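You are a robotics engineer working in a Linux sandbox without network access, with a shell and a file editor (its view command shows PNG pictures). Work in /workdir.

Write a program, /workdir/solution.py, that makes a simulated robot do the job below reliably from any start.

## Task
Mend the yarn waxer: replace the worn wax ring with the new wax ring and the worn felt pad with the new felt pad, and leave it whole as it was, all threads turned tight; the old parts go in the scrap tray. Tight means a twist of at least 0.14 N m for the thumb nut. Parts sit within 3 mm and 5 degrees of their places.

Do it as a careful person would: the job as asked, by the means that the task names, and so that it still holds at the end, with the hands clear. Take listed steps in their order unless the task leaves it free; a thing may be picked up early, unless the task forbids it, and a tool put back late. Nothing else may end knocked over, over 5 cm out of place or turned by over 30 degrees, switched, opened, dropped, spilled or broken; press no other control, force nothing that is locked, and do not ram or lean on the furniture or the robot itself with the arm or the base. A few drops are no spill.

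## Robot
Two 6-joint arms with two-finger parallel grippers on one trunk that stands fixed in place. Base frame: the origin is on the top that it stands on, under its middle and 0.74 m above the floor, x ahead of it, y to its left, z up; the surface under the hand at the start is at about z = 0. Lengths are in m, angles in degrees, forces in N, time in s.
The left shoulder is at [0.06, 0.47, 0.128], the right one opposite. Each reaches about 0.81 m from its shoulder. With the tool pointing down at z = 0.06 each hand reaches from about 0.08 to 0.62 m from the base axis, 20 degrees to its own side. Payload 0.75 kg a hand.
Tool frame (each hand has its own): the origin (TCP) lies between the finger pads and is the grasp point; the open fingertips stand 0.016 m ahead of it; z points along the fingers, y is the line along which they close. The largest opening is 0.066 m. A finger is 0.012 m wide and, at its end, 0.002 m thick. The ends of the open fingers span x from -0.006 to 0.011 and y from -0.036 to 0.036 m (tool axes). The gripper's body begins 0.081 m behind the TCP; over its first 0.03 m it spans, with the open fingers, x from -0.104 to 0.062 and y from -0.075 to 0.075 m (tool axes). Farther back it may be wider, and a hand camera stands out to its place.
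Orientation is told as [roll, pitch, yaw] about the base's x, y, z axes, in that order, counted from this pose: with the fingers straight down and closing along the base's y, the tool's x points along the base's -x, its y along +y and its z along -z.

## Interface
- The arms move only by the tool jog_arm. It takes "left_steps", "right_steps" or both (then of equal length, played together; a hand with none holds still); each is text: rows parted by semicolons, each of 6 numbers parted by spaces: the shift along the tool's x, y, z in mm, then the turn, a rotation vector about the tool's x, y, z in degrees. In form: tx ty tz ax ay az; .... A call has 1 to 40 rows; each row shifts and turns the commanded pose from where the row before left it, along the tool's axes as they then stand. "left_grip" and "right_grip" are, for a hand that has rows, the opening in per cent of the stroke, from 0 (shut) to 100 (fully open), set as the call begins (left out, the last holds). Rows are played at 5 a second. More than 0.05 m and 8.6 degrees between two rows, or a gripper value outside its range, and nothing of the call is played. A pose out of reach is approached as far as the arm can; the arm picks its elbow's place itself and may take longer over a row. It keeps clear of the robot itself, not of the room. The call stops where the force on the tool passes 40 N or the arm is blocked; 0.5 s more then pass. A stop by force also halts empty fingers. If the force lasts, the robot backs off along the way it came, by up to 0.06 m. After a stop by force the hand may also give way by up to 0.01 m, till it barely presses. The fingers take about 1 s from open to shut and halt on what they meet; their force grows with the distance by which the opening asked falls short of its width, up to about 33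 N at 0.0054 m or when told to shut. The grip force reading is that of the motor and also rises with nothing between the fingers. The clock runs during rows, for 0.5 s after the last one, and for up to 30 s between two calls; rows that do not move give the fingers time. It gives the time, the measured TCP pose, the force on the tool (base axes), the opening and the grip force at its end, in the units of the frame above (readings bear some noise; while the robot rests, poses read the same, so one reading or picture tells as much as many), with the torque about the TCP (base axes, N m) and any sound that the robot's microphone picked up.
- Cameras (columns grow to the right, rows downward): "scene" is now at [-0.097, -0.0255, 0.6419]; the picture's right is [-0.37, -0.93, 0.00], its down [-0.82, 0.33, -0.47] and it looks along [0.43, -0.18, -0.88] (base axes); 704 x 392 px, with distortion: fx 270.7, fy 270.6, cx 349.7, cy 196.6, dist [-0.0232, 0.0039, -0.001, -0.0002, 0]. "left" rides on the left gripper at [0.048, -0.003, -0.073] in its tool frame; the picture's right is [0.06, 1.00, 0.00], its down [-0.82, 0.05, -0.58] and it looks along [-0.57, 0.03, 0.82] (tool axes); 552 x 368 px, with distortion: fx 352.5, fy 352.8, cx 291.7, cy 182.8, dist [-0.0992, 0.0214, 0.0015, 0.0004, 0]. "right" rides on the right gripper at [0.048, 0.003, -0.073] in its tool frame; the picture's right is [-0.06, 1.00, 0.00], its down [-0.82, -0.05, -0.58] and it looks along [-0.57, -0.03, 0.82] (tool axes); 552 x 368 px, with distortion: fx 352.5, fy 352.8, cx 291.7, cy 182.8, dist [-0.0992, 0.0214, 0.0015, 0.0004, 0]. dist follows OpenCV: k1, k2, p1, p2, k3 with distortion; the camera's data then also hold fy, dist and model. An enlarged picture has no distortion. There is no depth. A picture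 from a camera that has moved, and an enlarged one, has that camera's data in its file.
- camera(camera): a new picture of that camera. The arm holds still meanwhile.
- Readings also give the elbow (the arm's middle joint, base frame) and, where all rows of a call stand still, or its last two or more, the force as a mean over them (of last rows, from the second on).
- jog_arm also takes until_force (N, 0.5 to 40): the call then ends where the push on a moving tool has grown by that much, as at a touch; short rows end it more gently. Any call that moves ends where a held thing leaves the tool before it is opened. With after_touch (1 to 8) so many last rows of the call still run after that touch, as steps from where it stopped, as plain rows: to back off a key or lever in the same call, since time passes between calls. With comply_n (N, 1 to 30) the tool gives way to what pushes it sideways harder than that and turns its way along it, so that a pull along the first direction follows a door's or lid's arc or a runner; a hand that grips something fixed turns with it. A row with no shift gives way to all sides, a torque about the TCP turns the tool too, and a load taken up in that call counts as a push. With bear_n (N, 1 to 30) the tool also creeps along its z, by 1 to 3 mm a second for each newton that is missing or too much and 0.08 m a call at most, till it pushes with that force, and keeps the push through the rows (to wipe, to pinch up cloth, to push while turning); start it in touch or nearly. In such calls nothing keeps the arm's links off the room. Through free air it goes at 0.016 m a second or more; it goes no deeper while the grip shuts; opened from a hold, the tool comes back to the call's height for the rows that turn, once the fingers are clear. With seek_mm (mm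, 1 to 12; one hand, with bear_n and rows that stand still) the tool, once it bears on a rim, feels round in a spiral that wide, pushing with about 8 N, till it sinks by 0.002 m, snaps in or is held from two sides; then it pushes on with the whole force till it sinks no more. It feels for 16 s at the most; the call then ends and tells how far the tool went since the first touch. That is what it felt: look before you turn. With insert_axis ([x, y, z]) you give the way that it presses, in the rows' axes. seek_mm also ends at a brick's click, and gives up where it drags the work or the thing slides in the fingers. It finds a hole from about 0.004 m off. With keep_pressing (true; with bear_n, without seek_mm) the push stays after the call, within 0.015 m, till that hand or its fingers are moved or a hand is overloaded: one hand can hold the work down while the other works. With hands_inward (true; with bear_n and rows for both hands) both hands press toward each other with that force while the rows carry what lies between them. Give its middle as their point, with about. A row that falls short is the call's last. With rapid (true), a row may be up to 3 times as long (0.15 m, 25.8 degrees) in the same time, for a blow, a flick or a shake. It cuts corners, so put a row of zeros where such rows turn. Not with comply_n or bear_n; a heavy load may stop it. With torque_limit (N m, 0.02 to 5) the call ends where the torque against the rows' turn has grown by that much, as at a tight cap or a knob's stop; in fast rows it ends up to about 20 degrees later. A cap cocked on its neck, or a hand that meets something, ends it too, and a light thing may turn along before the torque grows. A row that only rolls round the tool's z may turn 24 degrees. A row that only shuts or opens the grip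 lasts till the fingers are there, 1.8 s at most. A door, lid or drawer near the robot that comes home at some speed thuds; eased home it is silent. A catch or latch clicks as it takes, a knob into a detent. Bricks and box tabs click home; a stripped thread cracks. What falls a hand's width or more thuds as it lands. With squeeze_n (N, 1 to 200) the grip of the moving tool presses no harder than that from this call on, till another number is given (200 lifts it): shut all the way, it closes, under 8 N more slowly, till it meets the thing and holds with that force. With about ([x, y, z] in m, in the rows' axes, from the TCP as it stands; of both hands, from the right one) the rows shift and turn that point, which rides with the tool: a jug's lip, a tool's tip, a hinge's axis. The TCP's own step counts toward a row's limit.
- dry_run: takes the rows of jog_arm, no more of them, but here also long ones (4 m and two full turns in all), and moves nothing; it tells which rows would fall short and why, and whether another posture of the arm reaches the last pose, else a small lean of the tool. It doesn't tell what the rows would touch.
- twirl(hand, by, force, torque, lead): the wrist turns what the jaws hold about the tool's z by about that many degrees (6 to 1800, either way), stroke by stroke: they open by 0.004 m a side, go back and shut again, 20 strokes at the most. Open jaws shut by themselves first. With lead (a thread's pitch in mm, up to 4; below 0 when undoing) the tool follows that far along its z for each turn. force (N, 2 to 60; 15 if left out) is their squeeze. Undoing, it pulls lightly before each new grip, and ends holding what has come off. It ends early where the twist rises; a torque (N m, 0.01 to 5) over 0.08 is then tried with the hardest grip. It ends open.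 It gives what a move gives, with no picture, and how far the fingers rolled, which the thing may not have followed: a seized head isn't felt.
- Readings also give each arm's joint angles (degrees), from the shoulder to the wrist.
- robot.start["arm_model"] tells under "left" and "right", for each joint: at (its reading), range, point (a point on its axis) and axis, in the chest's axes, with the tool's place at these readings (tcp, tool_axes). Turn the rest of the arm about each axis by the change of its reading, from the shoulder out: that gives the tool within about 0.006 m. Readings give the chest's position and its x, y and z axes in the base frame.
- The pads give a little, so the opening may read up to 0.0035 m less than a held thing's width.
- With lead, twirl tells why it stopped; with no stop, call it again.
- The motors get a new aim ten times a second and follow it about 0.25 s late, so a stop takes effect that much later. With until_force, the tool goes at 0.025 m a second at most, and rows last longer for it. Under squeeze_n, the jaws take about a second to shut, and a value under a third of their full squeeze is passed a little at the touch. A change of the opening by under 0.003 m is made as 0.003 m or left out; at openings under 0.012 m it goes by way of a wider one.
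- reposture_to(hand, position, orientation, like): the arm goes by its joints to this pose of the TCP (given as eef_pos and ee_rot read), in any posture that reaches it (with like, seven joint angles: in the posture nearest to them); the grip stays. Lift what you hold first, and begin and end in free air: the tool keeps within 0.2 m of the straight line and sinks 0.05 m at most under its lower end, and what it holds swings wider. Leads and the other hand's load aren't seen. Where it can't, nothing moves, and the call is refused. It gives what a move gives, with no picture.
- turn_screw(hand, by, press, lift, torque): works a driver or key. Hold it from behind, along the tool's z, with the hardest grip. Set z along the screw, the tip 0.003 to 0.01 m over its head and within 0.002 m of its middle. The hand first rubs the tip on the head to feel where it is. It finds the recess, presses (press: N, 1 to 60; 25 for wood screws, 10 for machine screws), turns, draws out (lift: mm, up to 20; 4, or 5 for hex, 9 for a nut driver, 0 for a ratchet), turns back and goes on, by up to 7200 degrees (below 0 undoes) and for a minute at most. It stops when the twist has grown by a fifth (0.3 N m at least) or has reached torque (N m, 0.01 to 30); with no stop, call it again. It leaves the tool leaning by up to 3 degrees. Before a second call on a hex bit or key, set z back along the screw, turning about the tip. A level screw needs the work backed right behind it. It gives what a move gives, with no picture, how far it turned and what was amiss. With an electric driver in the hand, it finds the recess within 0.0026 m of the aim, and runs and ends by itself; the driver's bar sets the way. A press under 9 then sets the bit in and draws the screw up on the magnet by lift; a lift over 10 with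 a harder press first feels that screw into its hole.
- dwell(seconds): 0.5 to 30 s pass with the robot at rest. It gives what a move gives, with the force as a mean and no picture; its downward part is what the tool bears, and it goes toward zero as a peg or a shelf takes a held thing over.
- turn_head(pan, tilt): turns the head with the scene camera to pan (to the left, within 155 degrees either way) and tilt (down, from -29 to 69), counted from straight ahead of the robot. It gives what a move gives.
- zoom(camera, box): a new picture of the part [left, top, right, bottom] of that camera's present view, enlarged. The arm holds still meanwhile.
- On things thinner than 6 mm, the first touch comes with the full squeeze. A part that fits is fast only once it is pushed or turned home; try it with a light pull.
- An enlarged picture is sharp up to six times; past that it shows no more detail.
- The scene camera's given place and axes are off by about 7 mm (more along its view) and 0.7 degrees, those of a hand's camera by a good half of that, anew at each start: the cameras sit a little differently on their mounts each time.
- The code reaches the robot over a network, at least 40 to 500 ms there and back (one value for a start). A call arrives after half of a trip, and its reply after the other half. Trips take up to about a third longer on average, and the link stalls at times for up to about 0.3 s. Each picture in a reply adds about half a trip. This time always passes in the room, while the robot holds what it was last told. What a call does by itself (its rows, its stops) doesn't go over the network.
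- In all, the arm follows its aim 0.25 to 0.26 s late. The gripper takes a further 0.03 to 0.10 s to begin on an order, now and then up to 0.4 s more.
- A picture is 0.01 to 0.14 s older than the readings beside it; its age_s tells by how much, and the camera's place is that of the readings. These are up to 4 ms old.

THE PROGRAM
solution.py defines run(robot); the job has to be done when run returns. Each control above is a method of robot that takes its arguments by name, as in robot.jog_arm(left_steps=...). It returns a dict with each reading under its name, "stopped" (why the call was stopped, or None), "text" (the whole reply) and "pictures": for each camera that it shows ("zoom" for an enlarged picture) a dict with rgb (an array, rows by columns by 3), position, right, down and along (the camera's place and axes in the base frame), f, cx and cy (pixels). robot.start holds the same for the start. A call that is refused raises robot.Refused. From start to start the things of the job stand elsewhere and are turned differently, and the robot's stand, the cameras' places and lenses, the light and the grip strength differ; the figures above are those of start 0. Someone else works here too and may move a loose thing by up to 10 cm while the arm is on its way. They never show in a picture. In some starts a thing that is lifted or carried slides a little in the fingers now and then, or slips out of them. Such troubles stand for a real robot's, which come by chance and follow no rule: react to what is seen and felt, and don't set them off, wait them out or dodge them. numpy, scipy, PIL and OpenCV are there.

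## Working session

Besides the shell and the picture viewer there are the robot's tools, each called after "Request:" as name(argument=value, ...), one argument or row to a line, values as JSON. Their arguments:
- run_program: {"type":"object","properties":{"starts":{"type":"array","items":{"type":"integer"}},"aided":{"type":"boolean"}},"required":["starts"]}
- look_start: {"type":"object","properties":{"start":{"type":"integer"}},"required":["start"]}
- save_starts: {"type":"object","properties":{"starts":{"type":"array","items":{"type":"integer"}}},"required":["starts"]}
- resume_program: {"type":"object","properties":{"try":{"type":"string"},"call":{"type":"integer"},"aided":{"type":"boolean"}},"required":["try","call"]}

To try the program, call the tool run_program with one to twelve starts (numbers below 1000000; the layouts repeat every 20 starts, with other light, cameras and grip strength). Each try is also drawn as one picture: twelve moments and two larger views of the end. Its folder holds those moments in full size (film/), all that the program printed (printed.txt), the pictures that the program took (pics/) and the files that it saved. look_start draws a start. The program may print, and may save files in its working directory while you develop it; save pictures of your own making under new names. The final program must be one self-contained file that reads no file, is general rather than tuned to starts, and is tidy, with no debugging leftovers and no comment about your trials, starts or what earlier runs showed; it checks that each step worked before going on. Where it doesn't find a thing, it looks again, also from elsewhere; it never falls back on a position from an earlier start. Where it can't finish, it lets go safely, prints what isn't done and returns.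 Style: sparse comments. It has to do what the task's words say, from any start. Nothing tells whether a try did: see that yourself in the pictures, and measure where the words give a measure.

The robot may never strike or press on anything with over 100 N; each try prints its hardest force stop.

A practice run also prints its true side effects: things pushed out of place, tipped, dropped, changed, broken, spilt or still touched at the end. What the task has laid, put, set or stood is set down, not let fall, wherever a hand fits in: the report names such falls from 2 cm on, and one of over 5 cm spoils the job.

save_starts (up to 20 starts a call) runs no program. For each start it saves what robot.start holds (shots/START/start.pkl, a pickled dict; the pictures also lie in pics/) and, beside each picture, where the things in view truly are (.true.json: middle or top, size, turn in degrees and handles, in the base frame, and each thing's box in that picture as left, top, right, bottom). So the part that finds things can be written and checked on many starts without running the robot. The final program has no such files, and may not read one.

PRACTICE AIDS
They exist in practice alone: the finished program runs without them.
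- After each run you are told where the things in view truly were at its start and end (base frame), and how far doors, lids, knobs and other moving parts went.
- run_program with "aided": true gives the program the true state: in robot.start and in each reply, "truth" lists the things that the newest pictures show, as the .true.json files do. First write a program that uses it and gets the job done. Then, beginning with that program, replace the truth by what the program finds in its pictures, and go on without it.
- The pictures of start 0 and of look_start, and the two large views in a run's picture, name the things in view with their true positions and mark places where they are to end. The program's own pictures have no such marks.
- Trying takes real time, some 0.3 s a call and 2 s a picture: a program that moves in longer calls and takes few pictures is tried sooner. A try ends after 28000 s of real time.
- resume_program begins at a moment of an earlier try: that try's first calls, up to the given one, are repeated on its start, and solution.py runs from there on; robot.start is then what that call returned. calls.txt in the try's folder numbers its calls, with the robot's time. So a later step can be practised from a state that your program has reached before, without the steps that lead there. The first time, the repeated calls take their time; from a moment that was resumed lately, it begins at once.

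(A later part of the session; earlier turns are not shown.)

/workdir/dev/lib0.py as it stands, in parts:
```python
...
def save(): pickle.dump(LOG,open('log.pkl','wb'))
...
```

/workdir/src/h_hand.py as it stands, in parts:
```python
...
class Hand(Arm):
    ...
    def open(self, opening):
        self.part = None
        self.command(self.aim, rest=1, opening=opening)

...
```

Request:
run_program(
  starts=[260,261,262,263,264,265,266,267,268,269],
  aided=false,
)

```text
start 260: the program ran to its end; ended at 1019 s after 547 calls; force stops 0; side effects: none; picture: runs/063_start260/film.png
truly, at the start (base frame, m): yarn waxer middle [0.232, -0.053, 0.054], turned -66.0 degrees; porcelain disc middle [0.232, -0.053, 0.039], turned -66.0 degrees; wax ring middle [0.263, 0.159, 0.02], turned 143.0 degrees; porcelain disc middle [0.232, -0.053, 0.064], turned -66.0 degrees; felt pad middle [0.18, 0.205, 0.017], turned -45.0 degrees; brass weight middle [0.232, -0.053, 0.086], turned -66.0 degrees; thumb nut middle [0.232, -0.053, 0.105], turned -66.0 degrees; worn felt pad middle [0.232, -0.053, 0.073], turned -66.0 degrees; scrap tray top [0.344, -0.312, 0.004], turned -83.0 degrees; waxer parts board middle [0.288, 0.201, 0.006], turned -84.0 degrees; scrap tray middle [0.344, -0.312, 0.011], turned -83.0 degrees; leaflet middle [0.552, -0.024, 0.133], turned -87.0 degrees
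truly, at the end (base frame, m): yarn waxer middle [0.232, -0.055, 0.054], turned -66.0 degrees; porcelain disc middle [0.232, -0.055, 0.039], turned -67.0 degrees; porcelain disc middle [0.232, -0.055, 0.064], turned -69.0 degrees; felt pad middle [0.232, -0.055, 0.073], turned -63.0 degrees; brass weight middle [0.232, -0.055, 0.086], turned -66.0 degrees; thumb nut middle [0.232, -0.055, 0.105], turned 43.0 degrees; worn wax ring middle [0.332, -0.336, 0.012], turned -104.0 degrees; worn felt pad middle [0.338, -0.288, 0.009], turned -58.0 degrees; scrap tray top [0.344, -0.312, 0.004], turned -83.0 degrees; scrap tray middle [0.344, -0.312, 0.011], turned -83.0 degrees; waxer parts board middle [0.288, 0.201, 0.006], turned -84.0 degrees
The thumb nut is tightened with 0.29 N m.

start 261: the program ran to its end; ended at 793 s after 539 calls; force stops 0; side effects: none; picture: runs/063_start261/film.png
truly, at the start (base frame, m): yarn waxer middle [0.156, -0.09, 0.054], turned -99.0 degrees; porcelain disc middle [0.156, -0.09, 0.039], turned -99.0 degrees; wax ring middle [0.133, 0.153, 0.02], turned -90.0 degrees; porcelain disc middle [0.156, -0.09, 0.064], turned -99.0 degrees; felt pad middle [0.214, 0.185, 0.017], turned -132.0 degrees; brass weight middle [0.156, -0.09, 0.086], turned -99.0 degrees; thumb nut middle [0.156, -0.09, 0.105], turned -99.0 degrees; scrap tray top [0.218, -0.33, 0.004], turned -60.0 degrees; waxer parts board middle [0.229, 0.171, 0.006], turned -101.0 degrees; leaflet middle [0.502, -0.116, 0.133], turned -92.0 degrees; scrap tray middle [0.218, -0.33, 0.011], turned -60.0 degrees
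truly, at the end (base frame, m): yarn waxer middle [0.156, -0.091, 0.054], turned -99.0 degrees; porcelain disc middle [0.155, -0.091, 0.039], turned -98.0 degrees; porcelain disc middle [0.155, -0.091, 0.064], turned -96.0 degrees; felt pad middle [0.156, -0.091, 0.073], turned -121.0 degrees; brass weight middle [0.155, -0.091, 0.086], turned -95.0 degrees; thumb nut middle [0.156, -0.091, 0.105], turned -145.0 degrees; worn wax ring middle [0.241, -0.347, 0.012], turned -157.0 degrees; worn felt pad middle [0.203, -0.313, 0.009], turned -126.0 degrees; scrap tray top [0.218, -0.33, 0.004], turned -60.0 degrees; scrap tray middle [0.218, -0.33, 0.011], turned -60.0 degrees; waxer parts board middle [0.229, 0.171, 0.006], turned -101.0 degrees; leaflet middle [0.502, -0.116, 0.133], turned -92.0 degrees
The thumb nut is tightened with 0.27 N m.

start 262: the program ran to its end; ended at 781 s after 542 calls; force stops 0; side effects: none; picture: runs/063_start262/film.png
truly, at the start (base frame, m): yarn waxer middle [0.307, -0.087, 0.054], turned -93.0 degrees; porcelain disc middle [0.307, -0.087, 0.039], turned -93.0 degrees; wax ring middle [0.265, 0.207, 0.02], turned -88.0 degrees; porcelain disc middle [0.307, -0.087, 0.064], turned -93.0 degrees; felt pad middle [0.197, 0.245, 0.017], turned 179.0 degrees; brass weight middle [0.307, -0.087, 0.086], turned -93.0 degrees; thumb nut middle [0.307, -0.087, 0.105], turned -93.0 degrees; worn wax ring middle [0.307, -0.087, 0.052], turned -93.0 degrees; worn felt pad middle [0.307, -0.087, 0.073], turned -93.0 degrees; scrap tray top [0.285, -0.337, 0.004], turned -95.0 degrees; leaflet middle [0.518, -0.152, 0.133], turned -100.0 degrees; waxer parts board middle [0.272, 0.242, 0.006], turned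 -98.0 degrees; scrap tray middle [0.285, -0.337, 0.011], turned -95.0 degrees
truly, at the end (base frame, m): yarn waxer middle [0.307, -0.087, 0.054], turned -93.0 degrees; porcelain disc middle [0.307, -0.087, 0.039], turned -94.0 degrees; wax ring middle [0.307, -0.087, 0.052], turned -154.0 degrees; porcelain disc middle [0.307, -0.087, 0.064], turned -94.0 degrees; felt pad middle [0.307, -0.087, 0.073], turned 124.0 degrees; brass weight middle [0.307, -0.087, 0.086], turned -101.0 degrees; thumb nut middle [0.307, -0.087, 0.105], turned 159.0 degrees; worn wax ring middle [0.266, -0.364, 0.012], turned -120.0 degrees; worn felt pad middle [0.285, -0.317, 0.009], turned -74.0 degrees; scrap tray top [0.285, -0.337, 0.004], turned -95.0 degrees; scrap tray middle [0.285, -0.337, 0.011], turned -95.0 degrees; waxer parts board middle [0.272, 0.242, 0.006], turned -98.0 degrees; leaflet middle [0.518, -0.152, 0.133], turned -100.0 degrees
Trouble: the new wax ring isn't where it was
The thumb nut is tightened with 0.24 N m.

start 263: the program ran to its end; ended at 808 s after 542 calls; force stops 0; side effects: none; picture: runs/063_start263/film.png
truly, at the start (base frame, m): yarn waxer middle [0.219, -0.12, 0.054], turned -106.0 degrees; porcelain disc middle [0.219, -0.12, 0.039], turned -106.0 degrees; wax ring middle [0.17, 0.129, 0.02], turned 136.0 degrees; porcelain disc middle [0.219, -0.12, 0.064], turned -106.0 degrees; felt pad middle [0.262, 0.141, 0.017], turned 138.0 degrees; brass weight middle [0.219, -0.12, 0.086], turned -106.0 degrees; thumb nut middle [0.219, -0.12, 0.105], turned -106.0 degrees; worn felt pad middle [0.219, -0.12, 0.073], turned -106.0 degrees; scrap tray top [0.218, -0.345, 0.004], turned -83.0 degrees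; leaflet middle [0.431, -0.123, 0.133], turned -90.0 degrees; waxer parts board middle [0.198, 0.15, 0.006], turned -89.0 degrees; scrap tray middle [0.218, -0.345, 0.011], turned -83.0 degrees
truly, at the end (base frame, m): yarn waxer middle [0.219, -0.12, 0.054], turned -105.0 degrees; porcelain disc middle [0.219, -0.12, 0.039], turned -106.0 degrees; porcelain disc middle [0.219, -0.12, 0.064], turned -88.0 degrees; felt pad middle [0.219, -0.121, 0.073], turned 86.0 degrees; brass weight middle [0.22, -0.121, 0.086], turned -93.0 degrees; thumb nut middle [0.219, -0.12, 0.105], turned 172.0 degrees; worn wax ring middle [0.207, -0.377, 0.012], turned -123.0 degrees; worn felt pad middle [0.212, -0.327, 0.009], turned -83.0 degrees; scrap tray top [0.221, -0.35, 0.004], turned -83.0 degrees; scrap tray middle [0.221, -0.35, 0.011], turned -83.0 degrees; leaflet middle [0.431, -0.123, 0.133], turned -90.0 degrees; waxer parts board middle [0.198, 0.15, 0.006], turned -89.0 degrees
The thumb nut is tightened with 0.27 N m.

start 264: the program ran to its end; ended at 840 s after 534 calls; force stops 0; side effects: none; picture: runs/063_start264/film.png
truly, at the start (base frame, m): yarn waxer middle [0.247, -0.046, 0.054], turned -107.0 degrees; porcelain disc middle [0.247, -0.046, 0.039], turned -107.0 degrees; wax ring middle [0.167, 0.246, 0.02], turned 174.0 degrees; porcelain disc middle [0.247, -0.046, 0.064], turned -107.0 degrees; felt pad middle [0.215, 0.211, 0.017], turned -118.0 degrees; brass weight middle [0.247, -0.046, 0.086], turned -107.0 degrees; thumb nut middle [0.247, -0.046, 0.105], turned -107.0 degrees; worn wax ring middle [0.247, -0.046, 0.052], turned -107.0 degrees; worn felt pad middle [0.247, -0.046, 0.073], turned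 -107.0 degrees; scrap tray top [0.246, -0.34, 0.004], turned -95.0 degrees; leaflet middle [0.478, -0.033, 0.133], turned -92.0 degrees; scrap tray middle [0.246, -0.34, 0.011], turned -95.0 degrees; waxer parts board middle [0.231, 0.206, 0.006], turned -96.0 degrees
truly, at the end (base frame, m): yarn waxer middle [0.246, -0.046, 0.054], turned -107.0 degrees; porcelain disc middle [0.247, -0.046, 0.039], turned -103.0 degrees; wax ring middle [0.247, -0.046, 0.052], turned 92.0 degrees; porcelain disc middle [0.246, -0.046, 0.064], turned -100.0 degrees; felt pad middle [0.246, -0.046, 0.073], turned 111.0 degrees; brass weight middle [0.246, -0.046, 0.086], turned -104.0 degrees; thumb nut middle [0.246, -0.046, 0.105], turned 145.0 degrees; worn wax ring middle [0.231, -0.369, 0.012], turned -141.0 degrees; worn felt pad middle [0.248, -0.319, 0.009], turned -109.0 degrees; scrap tray top [0.248, -0.344, 0.004], turned -95.0 degrees; scrap tray middle [0.248, -0.344, 0.011], turned -95.0 degrees; waxer parts board middle [0.231, 0.206, 0.006], turned -96.0 degrees
The thumb nut is tightened with 0.25 N m.

start 265: the program ran to its end; ended at 915 s after 536 calls; force stops 0; side effects: none; picture: runs/063_start265/film.png
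truly, at the start (base frame, m): yarn waxer middle [0.26, 0.006, 0.054], turned -71.0 degrees; porcelain disc middle [0.26, 0.006, 0.039], turned -71.0 degrees; wax ring middle [0.247, 0.226, 0.02], turned -114.0 degrees; porcelain disc middle [0.26, 0.006, 0.064], turned -71.0 degrees; felt pad middle [0.417, 0.214, 0.017], turned -16.0 degrees; brass weight middle [0.26, 0.006, 0.086], turned -71.0 degrees; thumb nut middle [0.26, 0.006, 0.105], turned -71.0 degrees; worn felt pad middle [0.26, 0.006, 0.073], turned -71.0 degrees; scrap tray top [0.33, -0.267, 0.004], turned -87.0 degrees; waxer parts board middle [0.346, 0.273, 0.006], turned -87.0 degrees; scrap tray middle [0.33, -0.267, 0.011], turned -87.0 degrees; leaflet middle [0.606, -0.034, 0.133], turned -88.0 degrees
truly, at the end (base frame, m): yarn waxer middle [0.258, 0.005, 0.054], turned -71.0 degrees; porcelain disc middle [0.258, 0.004, 0.039], turned -70.0 degrees; wax ring middle [0.258, 0.005, 0.052], turned -115.0 degrees; porcelain disc middle [0.258, 0.004, 0.064], turned -69.0 degrees; felt pad middle [0.258, 0.004, 0.073], turned -58.0 degrees; brass weight middle [0.258, 0.004, 0.086], turned -46.0 degrees; thumb nut middle [0.258, 0.005, 0.105], turned 2.0 degrees; worn wax ring middle [0.327, -0.245, 0.012], turned -77.0 degrees; worn felt pad middle [0.328, -0.295, 0.009], turned -78.0 degrees; scrap tray top [0.33, -0.267, 0.004], turned -87.0 degrees; scrap tray middle [0.33, -0.267, 0.011], turned -87.0 degrees; waxer parts board middle [0.346, 0.273, 0.006], turned -87.0 degrees
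Trouble: the brass weight slipped out of the fingers
The thumb nut is tightened with 0.24 N m.

start 266: the program ran to its end; ended at 768 s after 523 calls; force stops 0; side effects: none; picture: runs/063_start266/film.png
truly, at the start (base frame, m): yarn waxer middle [0.14, -0.02, 0.054], turned -77.0 degrees; porcelain disc middle [0.14, -0.02, 0.039], turned -77.0 degrees; wax ring middle [0.188, 0.223, 0.02], turned -39.0 degrees; porcelain disc middle [0.14, -0.02, 0.064], turned -77.0 degrees; felt pad middle [0.289, 0.212, 0.017], turned 121.0 degrees; brass weight middle [0.14, -0.02, 0.086], turned -77.0 degrees; thumb nut middle [0.14, -0.02, 0.105], turned -77.0 degrees; scrap tray top [0.209, -0.273, 0.004], turned -108.0 degrees; leaflet middle [0.497, -0.079, 0.133], turned -84.0 degrees; scrap tray middle [0.209, -0.273, 0.011], turned -108.0 degrees; waxer parts board middle [0.217, 0.26, 0.006], turned -73.0 degrees
truly, at the end (base frame, m): yarn waxer middle [0.14, -0.02, 0.054], turned -77.0 degrees; porcelain disc middle [0.14, -0.02, 0.039], turned -79.0 degrees; wax ring middle [0.14, -0.02, 0.052], turned -67.0 degrees; porcelain disc middle [0.14, -0.02, 0.064], turned -82.0 degrees; felt pad middle [0.14, -0.02, 0.073], turned 76.0 degrees; brass weight middle [0.14, -0.02, 0.086], turned -121.0 degrees; thumb nut middle [0.14, -0.02, 0.105], turned 1.0 degrees; worn wax ring middle [0.218, -0.302, 0.012], turned -39.0 degrees; worn felt pad middle [0.216, -0.254, 0.009], turned -109.0 degrees; scrap tray top [0.213, -0.271, 0.004], turned -108.0 degrees; scrap tray middle [0.213, -0.271, 0.011], turned -108.0 degrees; waxer parts board middle [0.217, 0.26, 0.006], turned -73.0 degrees; leaflet middle [0.497, -0.079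, 0.133], turned -84.0 degrees
Trouble: the new felt pad slipped out of the fingers
The thumb nut is tightened with 0.26 N m.

start 267: the program ran to its end; ended at 852 s after 520 calls; force stops 0; side effects: none; picture: runs/063_start267/film.png
truly, at the start (base frame, m): yarn waxer middle [0.206, -0.152, 0.054], turned -141.0 degrees; porcelain disc middle [0.206, -0.152, 0.039], turned -141.0 degrees; wax ring middle [0.146, 0.056, 0.02], turned -46.0 degrees; porcelain disc middle [0.206, -0.152, 0.064], turned -141.0 degrees; felt pad middle [0.212, 0.154, 0.017], turned -108.0 degrees; brass weight middle [0.206, -0.152, 0.086], turned -141.0 degrees; thumb nut middle [0.206, -0.152, 0.105], turned -141.0 degrees; scrap tray top [0.236, -0.427, 0.004], turned -93.0 degrees; scrap tray middle [0.236, -0.427, 0.011], turned -93.0 degrees; waxer parts board middle [0.242, 0.123, 0.006], turned -94.0 degrees
truly, at the end (base frame, m): yarn waxer middle [0.205, -0.153, 0.054], turned -141.0 degrees; porcelain disc middle [0.205, -0.152, 0.039], turned -139.0 degrees; wax ring middle [0.205, -0.152, 0.052], turned -54.0 degrees; porcelain disc middle [0.205, -0.153, 0.064], turned -136.0 degrees; felt pad middle [0.205, -0.153, 0.073], turned -57.0 degrees; brass weight middle [0.205, -0.152, 0.086], turned -137.0 degrees; thumb nut middle [0.205, -0.153, 0.105], turned 158.0 degrees; worn wax ring middle [0.247, -0.448, 0.012], turned 156.0 degrees; worn felt pad middle [0.229, -0.4, 0.009], turned -157.0 degrees; scrap tray top [0.235, -0.422, 0.004], turned -93.0 degrees; scrap tray middle [0.235, -0.422, 0.011], turned -93.0 degrees; leaflet middle [0.494, -0.116, 0.133], turned -95.0 degrees; waxer parts board middle [0.242, 0.123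, 0.006], turned -94.0 degrees
The thumb nut is tightened with 0.42 N m.

start 268: the program ran to its end; ended at 882 s after 591 calls; force stops 0; side effects: none; picture: runs/063_start268/film.png
truly, at the start (base frame, m): yarn waxer middle [0.235, -0.049, 0.054], turned -72.0 degrees; porcelain disc middle [0.235, -0.049, 0.039], turned -72.0 degrees; wax ring middle [0.322, 0.203, 0.02], turned 91.0 degrees; porcelain disc middle [0.235, -0.049, 0.064], turned -72.0 degrees; felt pad middle [0.376, 0.203, 0.017], turned -30.0 degrees; brass weight middle [0.235, -0.049, 0.086], turned -72.0 degrees; thumb nut middle [0.235, -0.049, 0.105], turned -72.0 degrees; worn felt pad middle [0.235, -0.049, 0.073], turned -72.0 degrees; scrap tray top [0.361, -0.349, 0.004], turned -95.0 degrees; waxer parts board middle [0.337, 0.203, 0.006], turned -91.0 degrees; leaflet middle [0.588, -0.028, 0.133], turned -88.0 degrees; scrap tray middle [0.361, -0.349, 0.011], turned -95.0 degrees
truly, at the end (base frame, m): yarn waxer middle [0.235, -0.05, 0.054], turned -72.0 degrees; porcelain disc middle [0.235, -0.049, 0.039], turned -72.0 degrees; porcelain disc middle [0.235, -0.05, 0.064], turned -68.0 degrees; felt pad middle [0.235, -0.05, 0.073], turned -37.0 degrees; brass weight middle [0.235, -0.05, 0.086], turned -89.0 degrees; thumb nut middle [0.235, -0.05, 0.105], turned 42.0 degrees; worn wax ring middle [0.365, -0.325, 0.012], turned -75.0 degrees; worn felt pad middle [0.357, -0.376, 0.009], turned -101.0 degrees; scrap tray top [0.361, -0.349, 0.004], turned -95.0 degrees; scrap tray middle [0.361, -0.349, 0.011], turned -95.0 degrees; waxer parts board middle [0.337, 0.203, 0.006], turned -91.0 degrees
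Trouble: the new felt pad isn't where it was
Trouble: the new felt pad slipped out of the fingers
The thumb nut is tightened with 0.25 N m.

start 269: the program ran to its end; ended at 1153 s after 623 calls; force stops 0; side effects: none; picture: runs/063_start269/film.png
truly, at the start (base frame, m): yarn waxer middle [0.345, -0.089, 0.054], turned -81.0 degrees; porcelain disc middle [0.345, -0.089, 0.039], turned -81.0 degrees; wax ring middle [0.207, 0.18, 0.02], turned -176.0 degrees; porcelain disc middle [0.345, -0.089, 0.064], turned -81.0 degrees; felt pad middle [0.315, 0.181, 0.017], turned 137.0 degrees; brass weight middle [0.345, -0.089, 0.086], turned -81.0 degrees; thumb nut middle [0.345, -0.089, 0.105], turned -81.0 degrees; worn wax ring middle [0.345, -0.089, 0.052], turned -81.0 degrees; worn felt pad middle [0.345, -0.089, 0.073], turned -81.0 degrees; scrap tray top [0.263, -0.302, 0.004], turned -84.0 degrees; leaflet middle [0.551, -0.144, 0.133], turned -92.0 degrees; scrap tray middle [0.263, -0.302, 0.011], turned -84.0 degrees; waxer parts board middle [0.279, 0.212, 0.006], turned -97.0 degrees
truly, at the end (base frame, m): yarn waxer middle [0.343, -0.091, 0.054], turned -81.0 degrees; porcelain disc middle [0.343, -0.091, 0.039], turned -80.0 degrees; wax ring middle [0.343, -0.091, 0.052], turned -155.0 degrees; porcelain disc middle [0.343, -0.091, 0.064], turned -22.0 degrees; felt pad middle [0.343, -0.09, 0.073], turned -9.0 degrees; brass weight middle [0.343, -0.091, 0.086], turned -80.0 degrees; thumb nut middle [0.343, -0.091, 0.105], turned -31.0 degrees; worn wax ring middle [0.261, -0.282, 0.012], turned 165.0 degrees; worn felt pad middle [0.26, -0.335, 0.009], turned -95.0 degrees; scrap tray top [0.263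, -0.302, 0.004], turned -84.0 degrees; scrap tray middle [0.263, -0.302, 0.011], turned -84.0 degrees; waxer parts board middle [0.279, 0.212, 0.006], turned -97.0 degrees; leaflet middle [0.551, -0.144, 0.133], turned -92.0 degrees
Trouble: the new wax ring isn't where it was
Trouble: the new felt pad slipped out of the fingers
The thumb nut is tightened with 0.25 N m.
```

View /workdir/runs/063_start268/film.png

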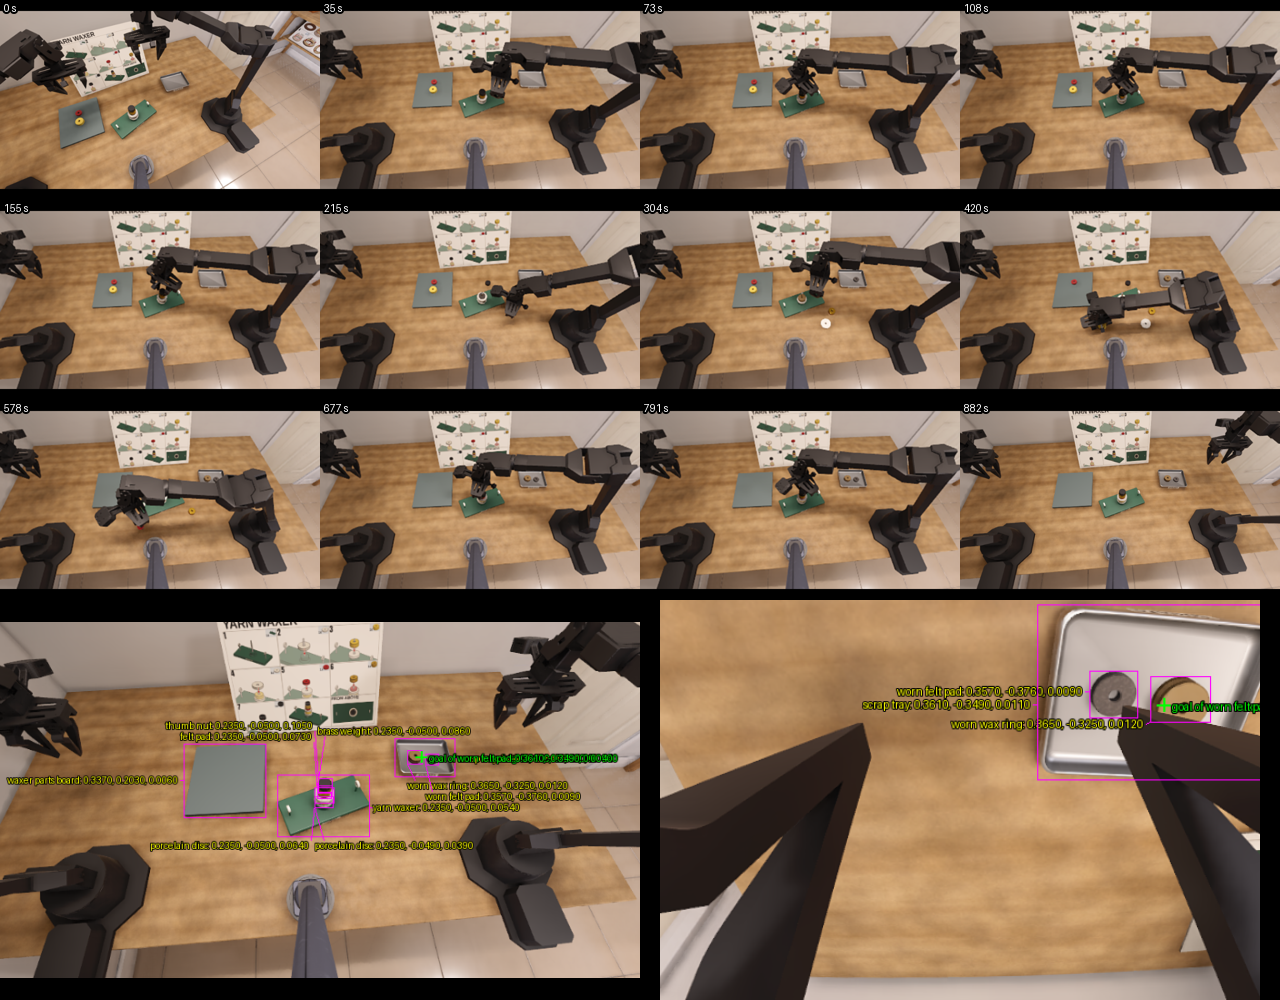

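```bash
cd /workdir && for s in 260 261 263 268; do echo == $s; ls runs/063_start$s; ls runs/063_start$s/film; ls runs/063_start$s/pics | tail -8; done; for s in 260 261 262 263 264 265 266 267 268 269; do echo "-- $s"; cat runs/063_start$s/printed.txt; done
```

```text
== 260
calls.txt
film
film.png
pics
printed.txt
solution.py
00_0s.png
01_38s.png
02_77s.png
03_115s.png
04_167s.png
05_237s.png
06_365s.png
07_504s.png
08_660s.png
09_774s.png
10_904s.png
11_1019s.png
482_right.json
482_right.png
598_right.json
598_right.png
600_right.json
600_right.png
602_right.json
602_right.png
== 261
calls.txt
film
film.png
pics
printed.txt
solution.py
00_0s.png
01_34s.png
02_69s.png
03_92s.png
04_132s.png
05_186s.png
06_264s.png
07_367s.png
08_507s.png
09_592s.png
10_693s.png
11_793s.png
472_right.json
472_right.png
587_right.json
587_right.png
589_right.json
589_right.png
591_right.json
591_right.png
== 263
calls.txt
film
film.png
pics
printed.txt
solution.py
00_0s.png
01_34s.png
02_74s.png
03_99s.png
04_141s.png
05_197s.png
06_274s.png
07_383s.png
08_526s.png
09_616s.png
10_721s.png
11_808s.png
470_right.json
470_right.png
589_right.json
589_right.png
592_right.json
592_right.png
594_right.json
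594_right.png
== 268
calls.txt
film
film.png
pics
printed.txt
solution.py
00_0s.png
01_35s.png
02_73s.png
03_108s.png
04_155s.png
05_215s.png
06_304s.png
07_420s.png
08_578s.png
09_677s.png
10_791s.png
11_882s.png
521_right.json
521_right.png
640_right.json
640_right.png
643_right.json
643_right.png
645_right.json
645_right.png
-- 260
The thumb nut is tightened with 0.29 N m.
-- 261
The thumb nut is tightened with 0.27 N m.
-- 262
Trouble: the new wax ring isn't where it was
The thumb nut is tightened with 0.24 N m.
-- 263
The thumb nut is tightened with 0.27 N m.
-- 264
The thumb nut is tightened with 0.25 N m.
-- 265
Trouble: the brass weight slipped out of the fingers
The thumb nut is tightened with 0.24 N m.
-- 266
Trouble: the new felt pad slipped out of the fingers
The thumb nut is tightened with 0.26 N m.
-- 267
The thumb nut is tightened with 0.42 N m.
-- 268
Trouble: the new felt pad isn't where it was
Trouble: the new felt pad slipped out of the fingers
The thumb nut is tightened with 0.25 N m.
-- 269
Trouble: the new wax ring isn't where it was
Trouble: the new felt pad slipped out of the fingers
The thumb nut is tightened with 0.25 N m.
```

```bash
cd /workdir && python3 - <<'E'
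import glob, os
from PIL import Image, ImageDraw
rows=[]
for s in (260,261,263,268):
    fs=sorted(glob.glob(f'runs/063_start{s}/pics/*_right.png'))[-3:]
    row=Image.new('RGB',(552*3,368))
    for i,f in enumerate(fs):
        im=Image.open(f).convert('RGB').resize((552,368))
        ImageDraw.Draw(im).text((4,4),f'{s} '+os.path.basename(f),fill=(255,255,0))
        row.paste(im,(552*i,0))
    rows.append(row)
out=Image.new('RGB',(552*3,368*4))
for i,r in enumerate(rows): out.paste(r,(0,368*i))
out.save('dev/end_views_063.png')
E
```

```text
(no output)
```

View /workdir/dev/end_views_063.png

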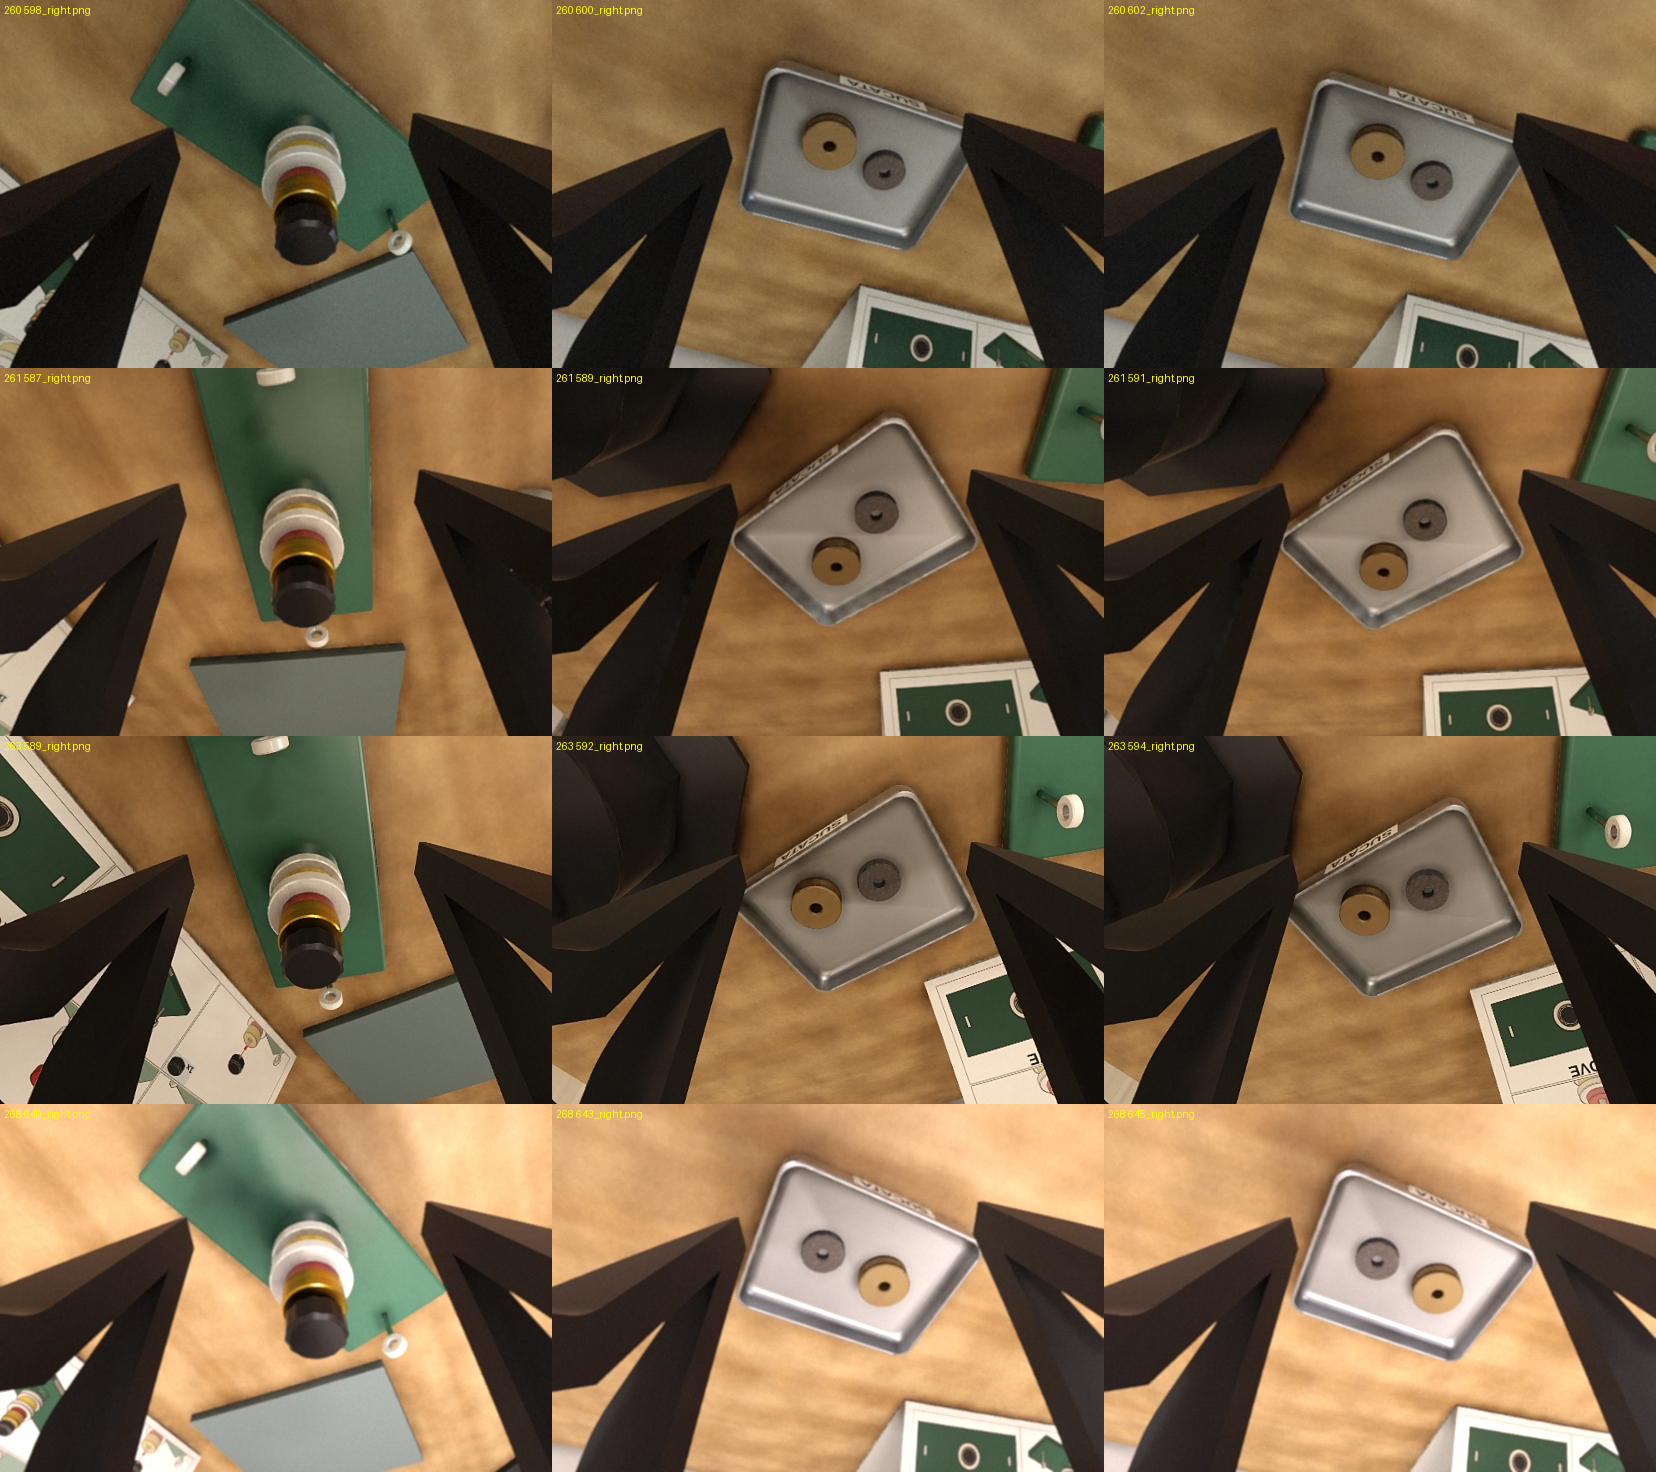

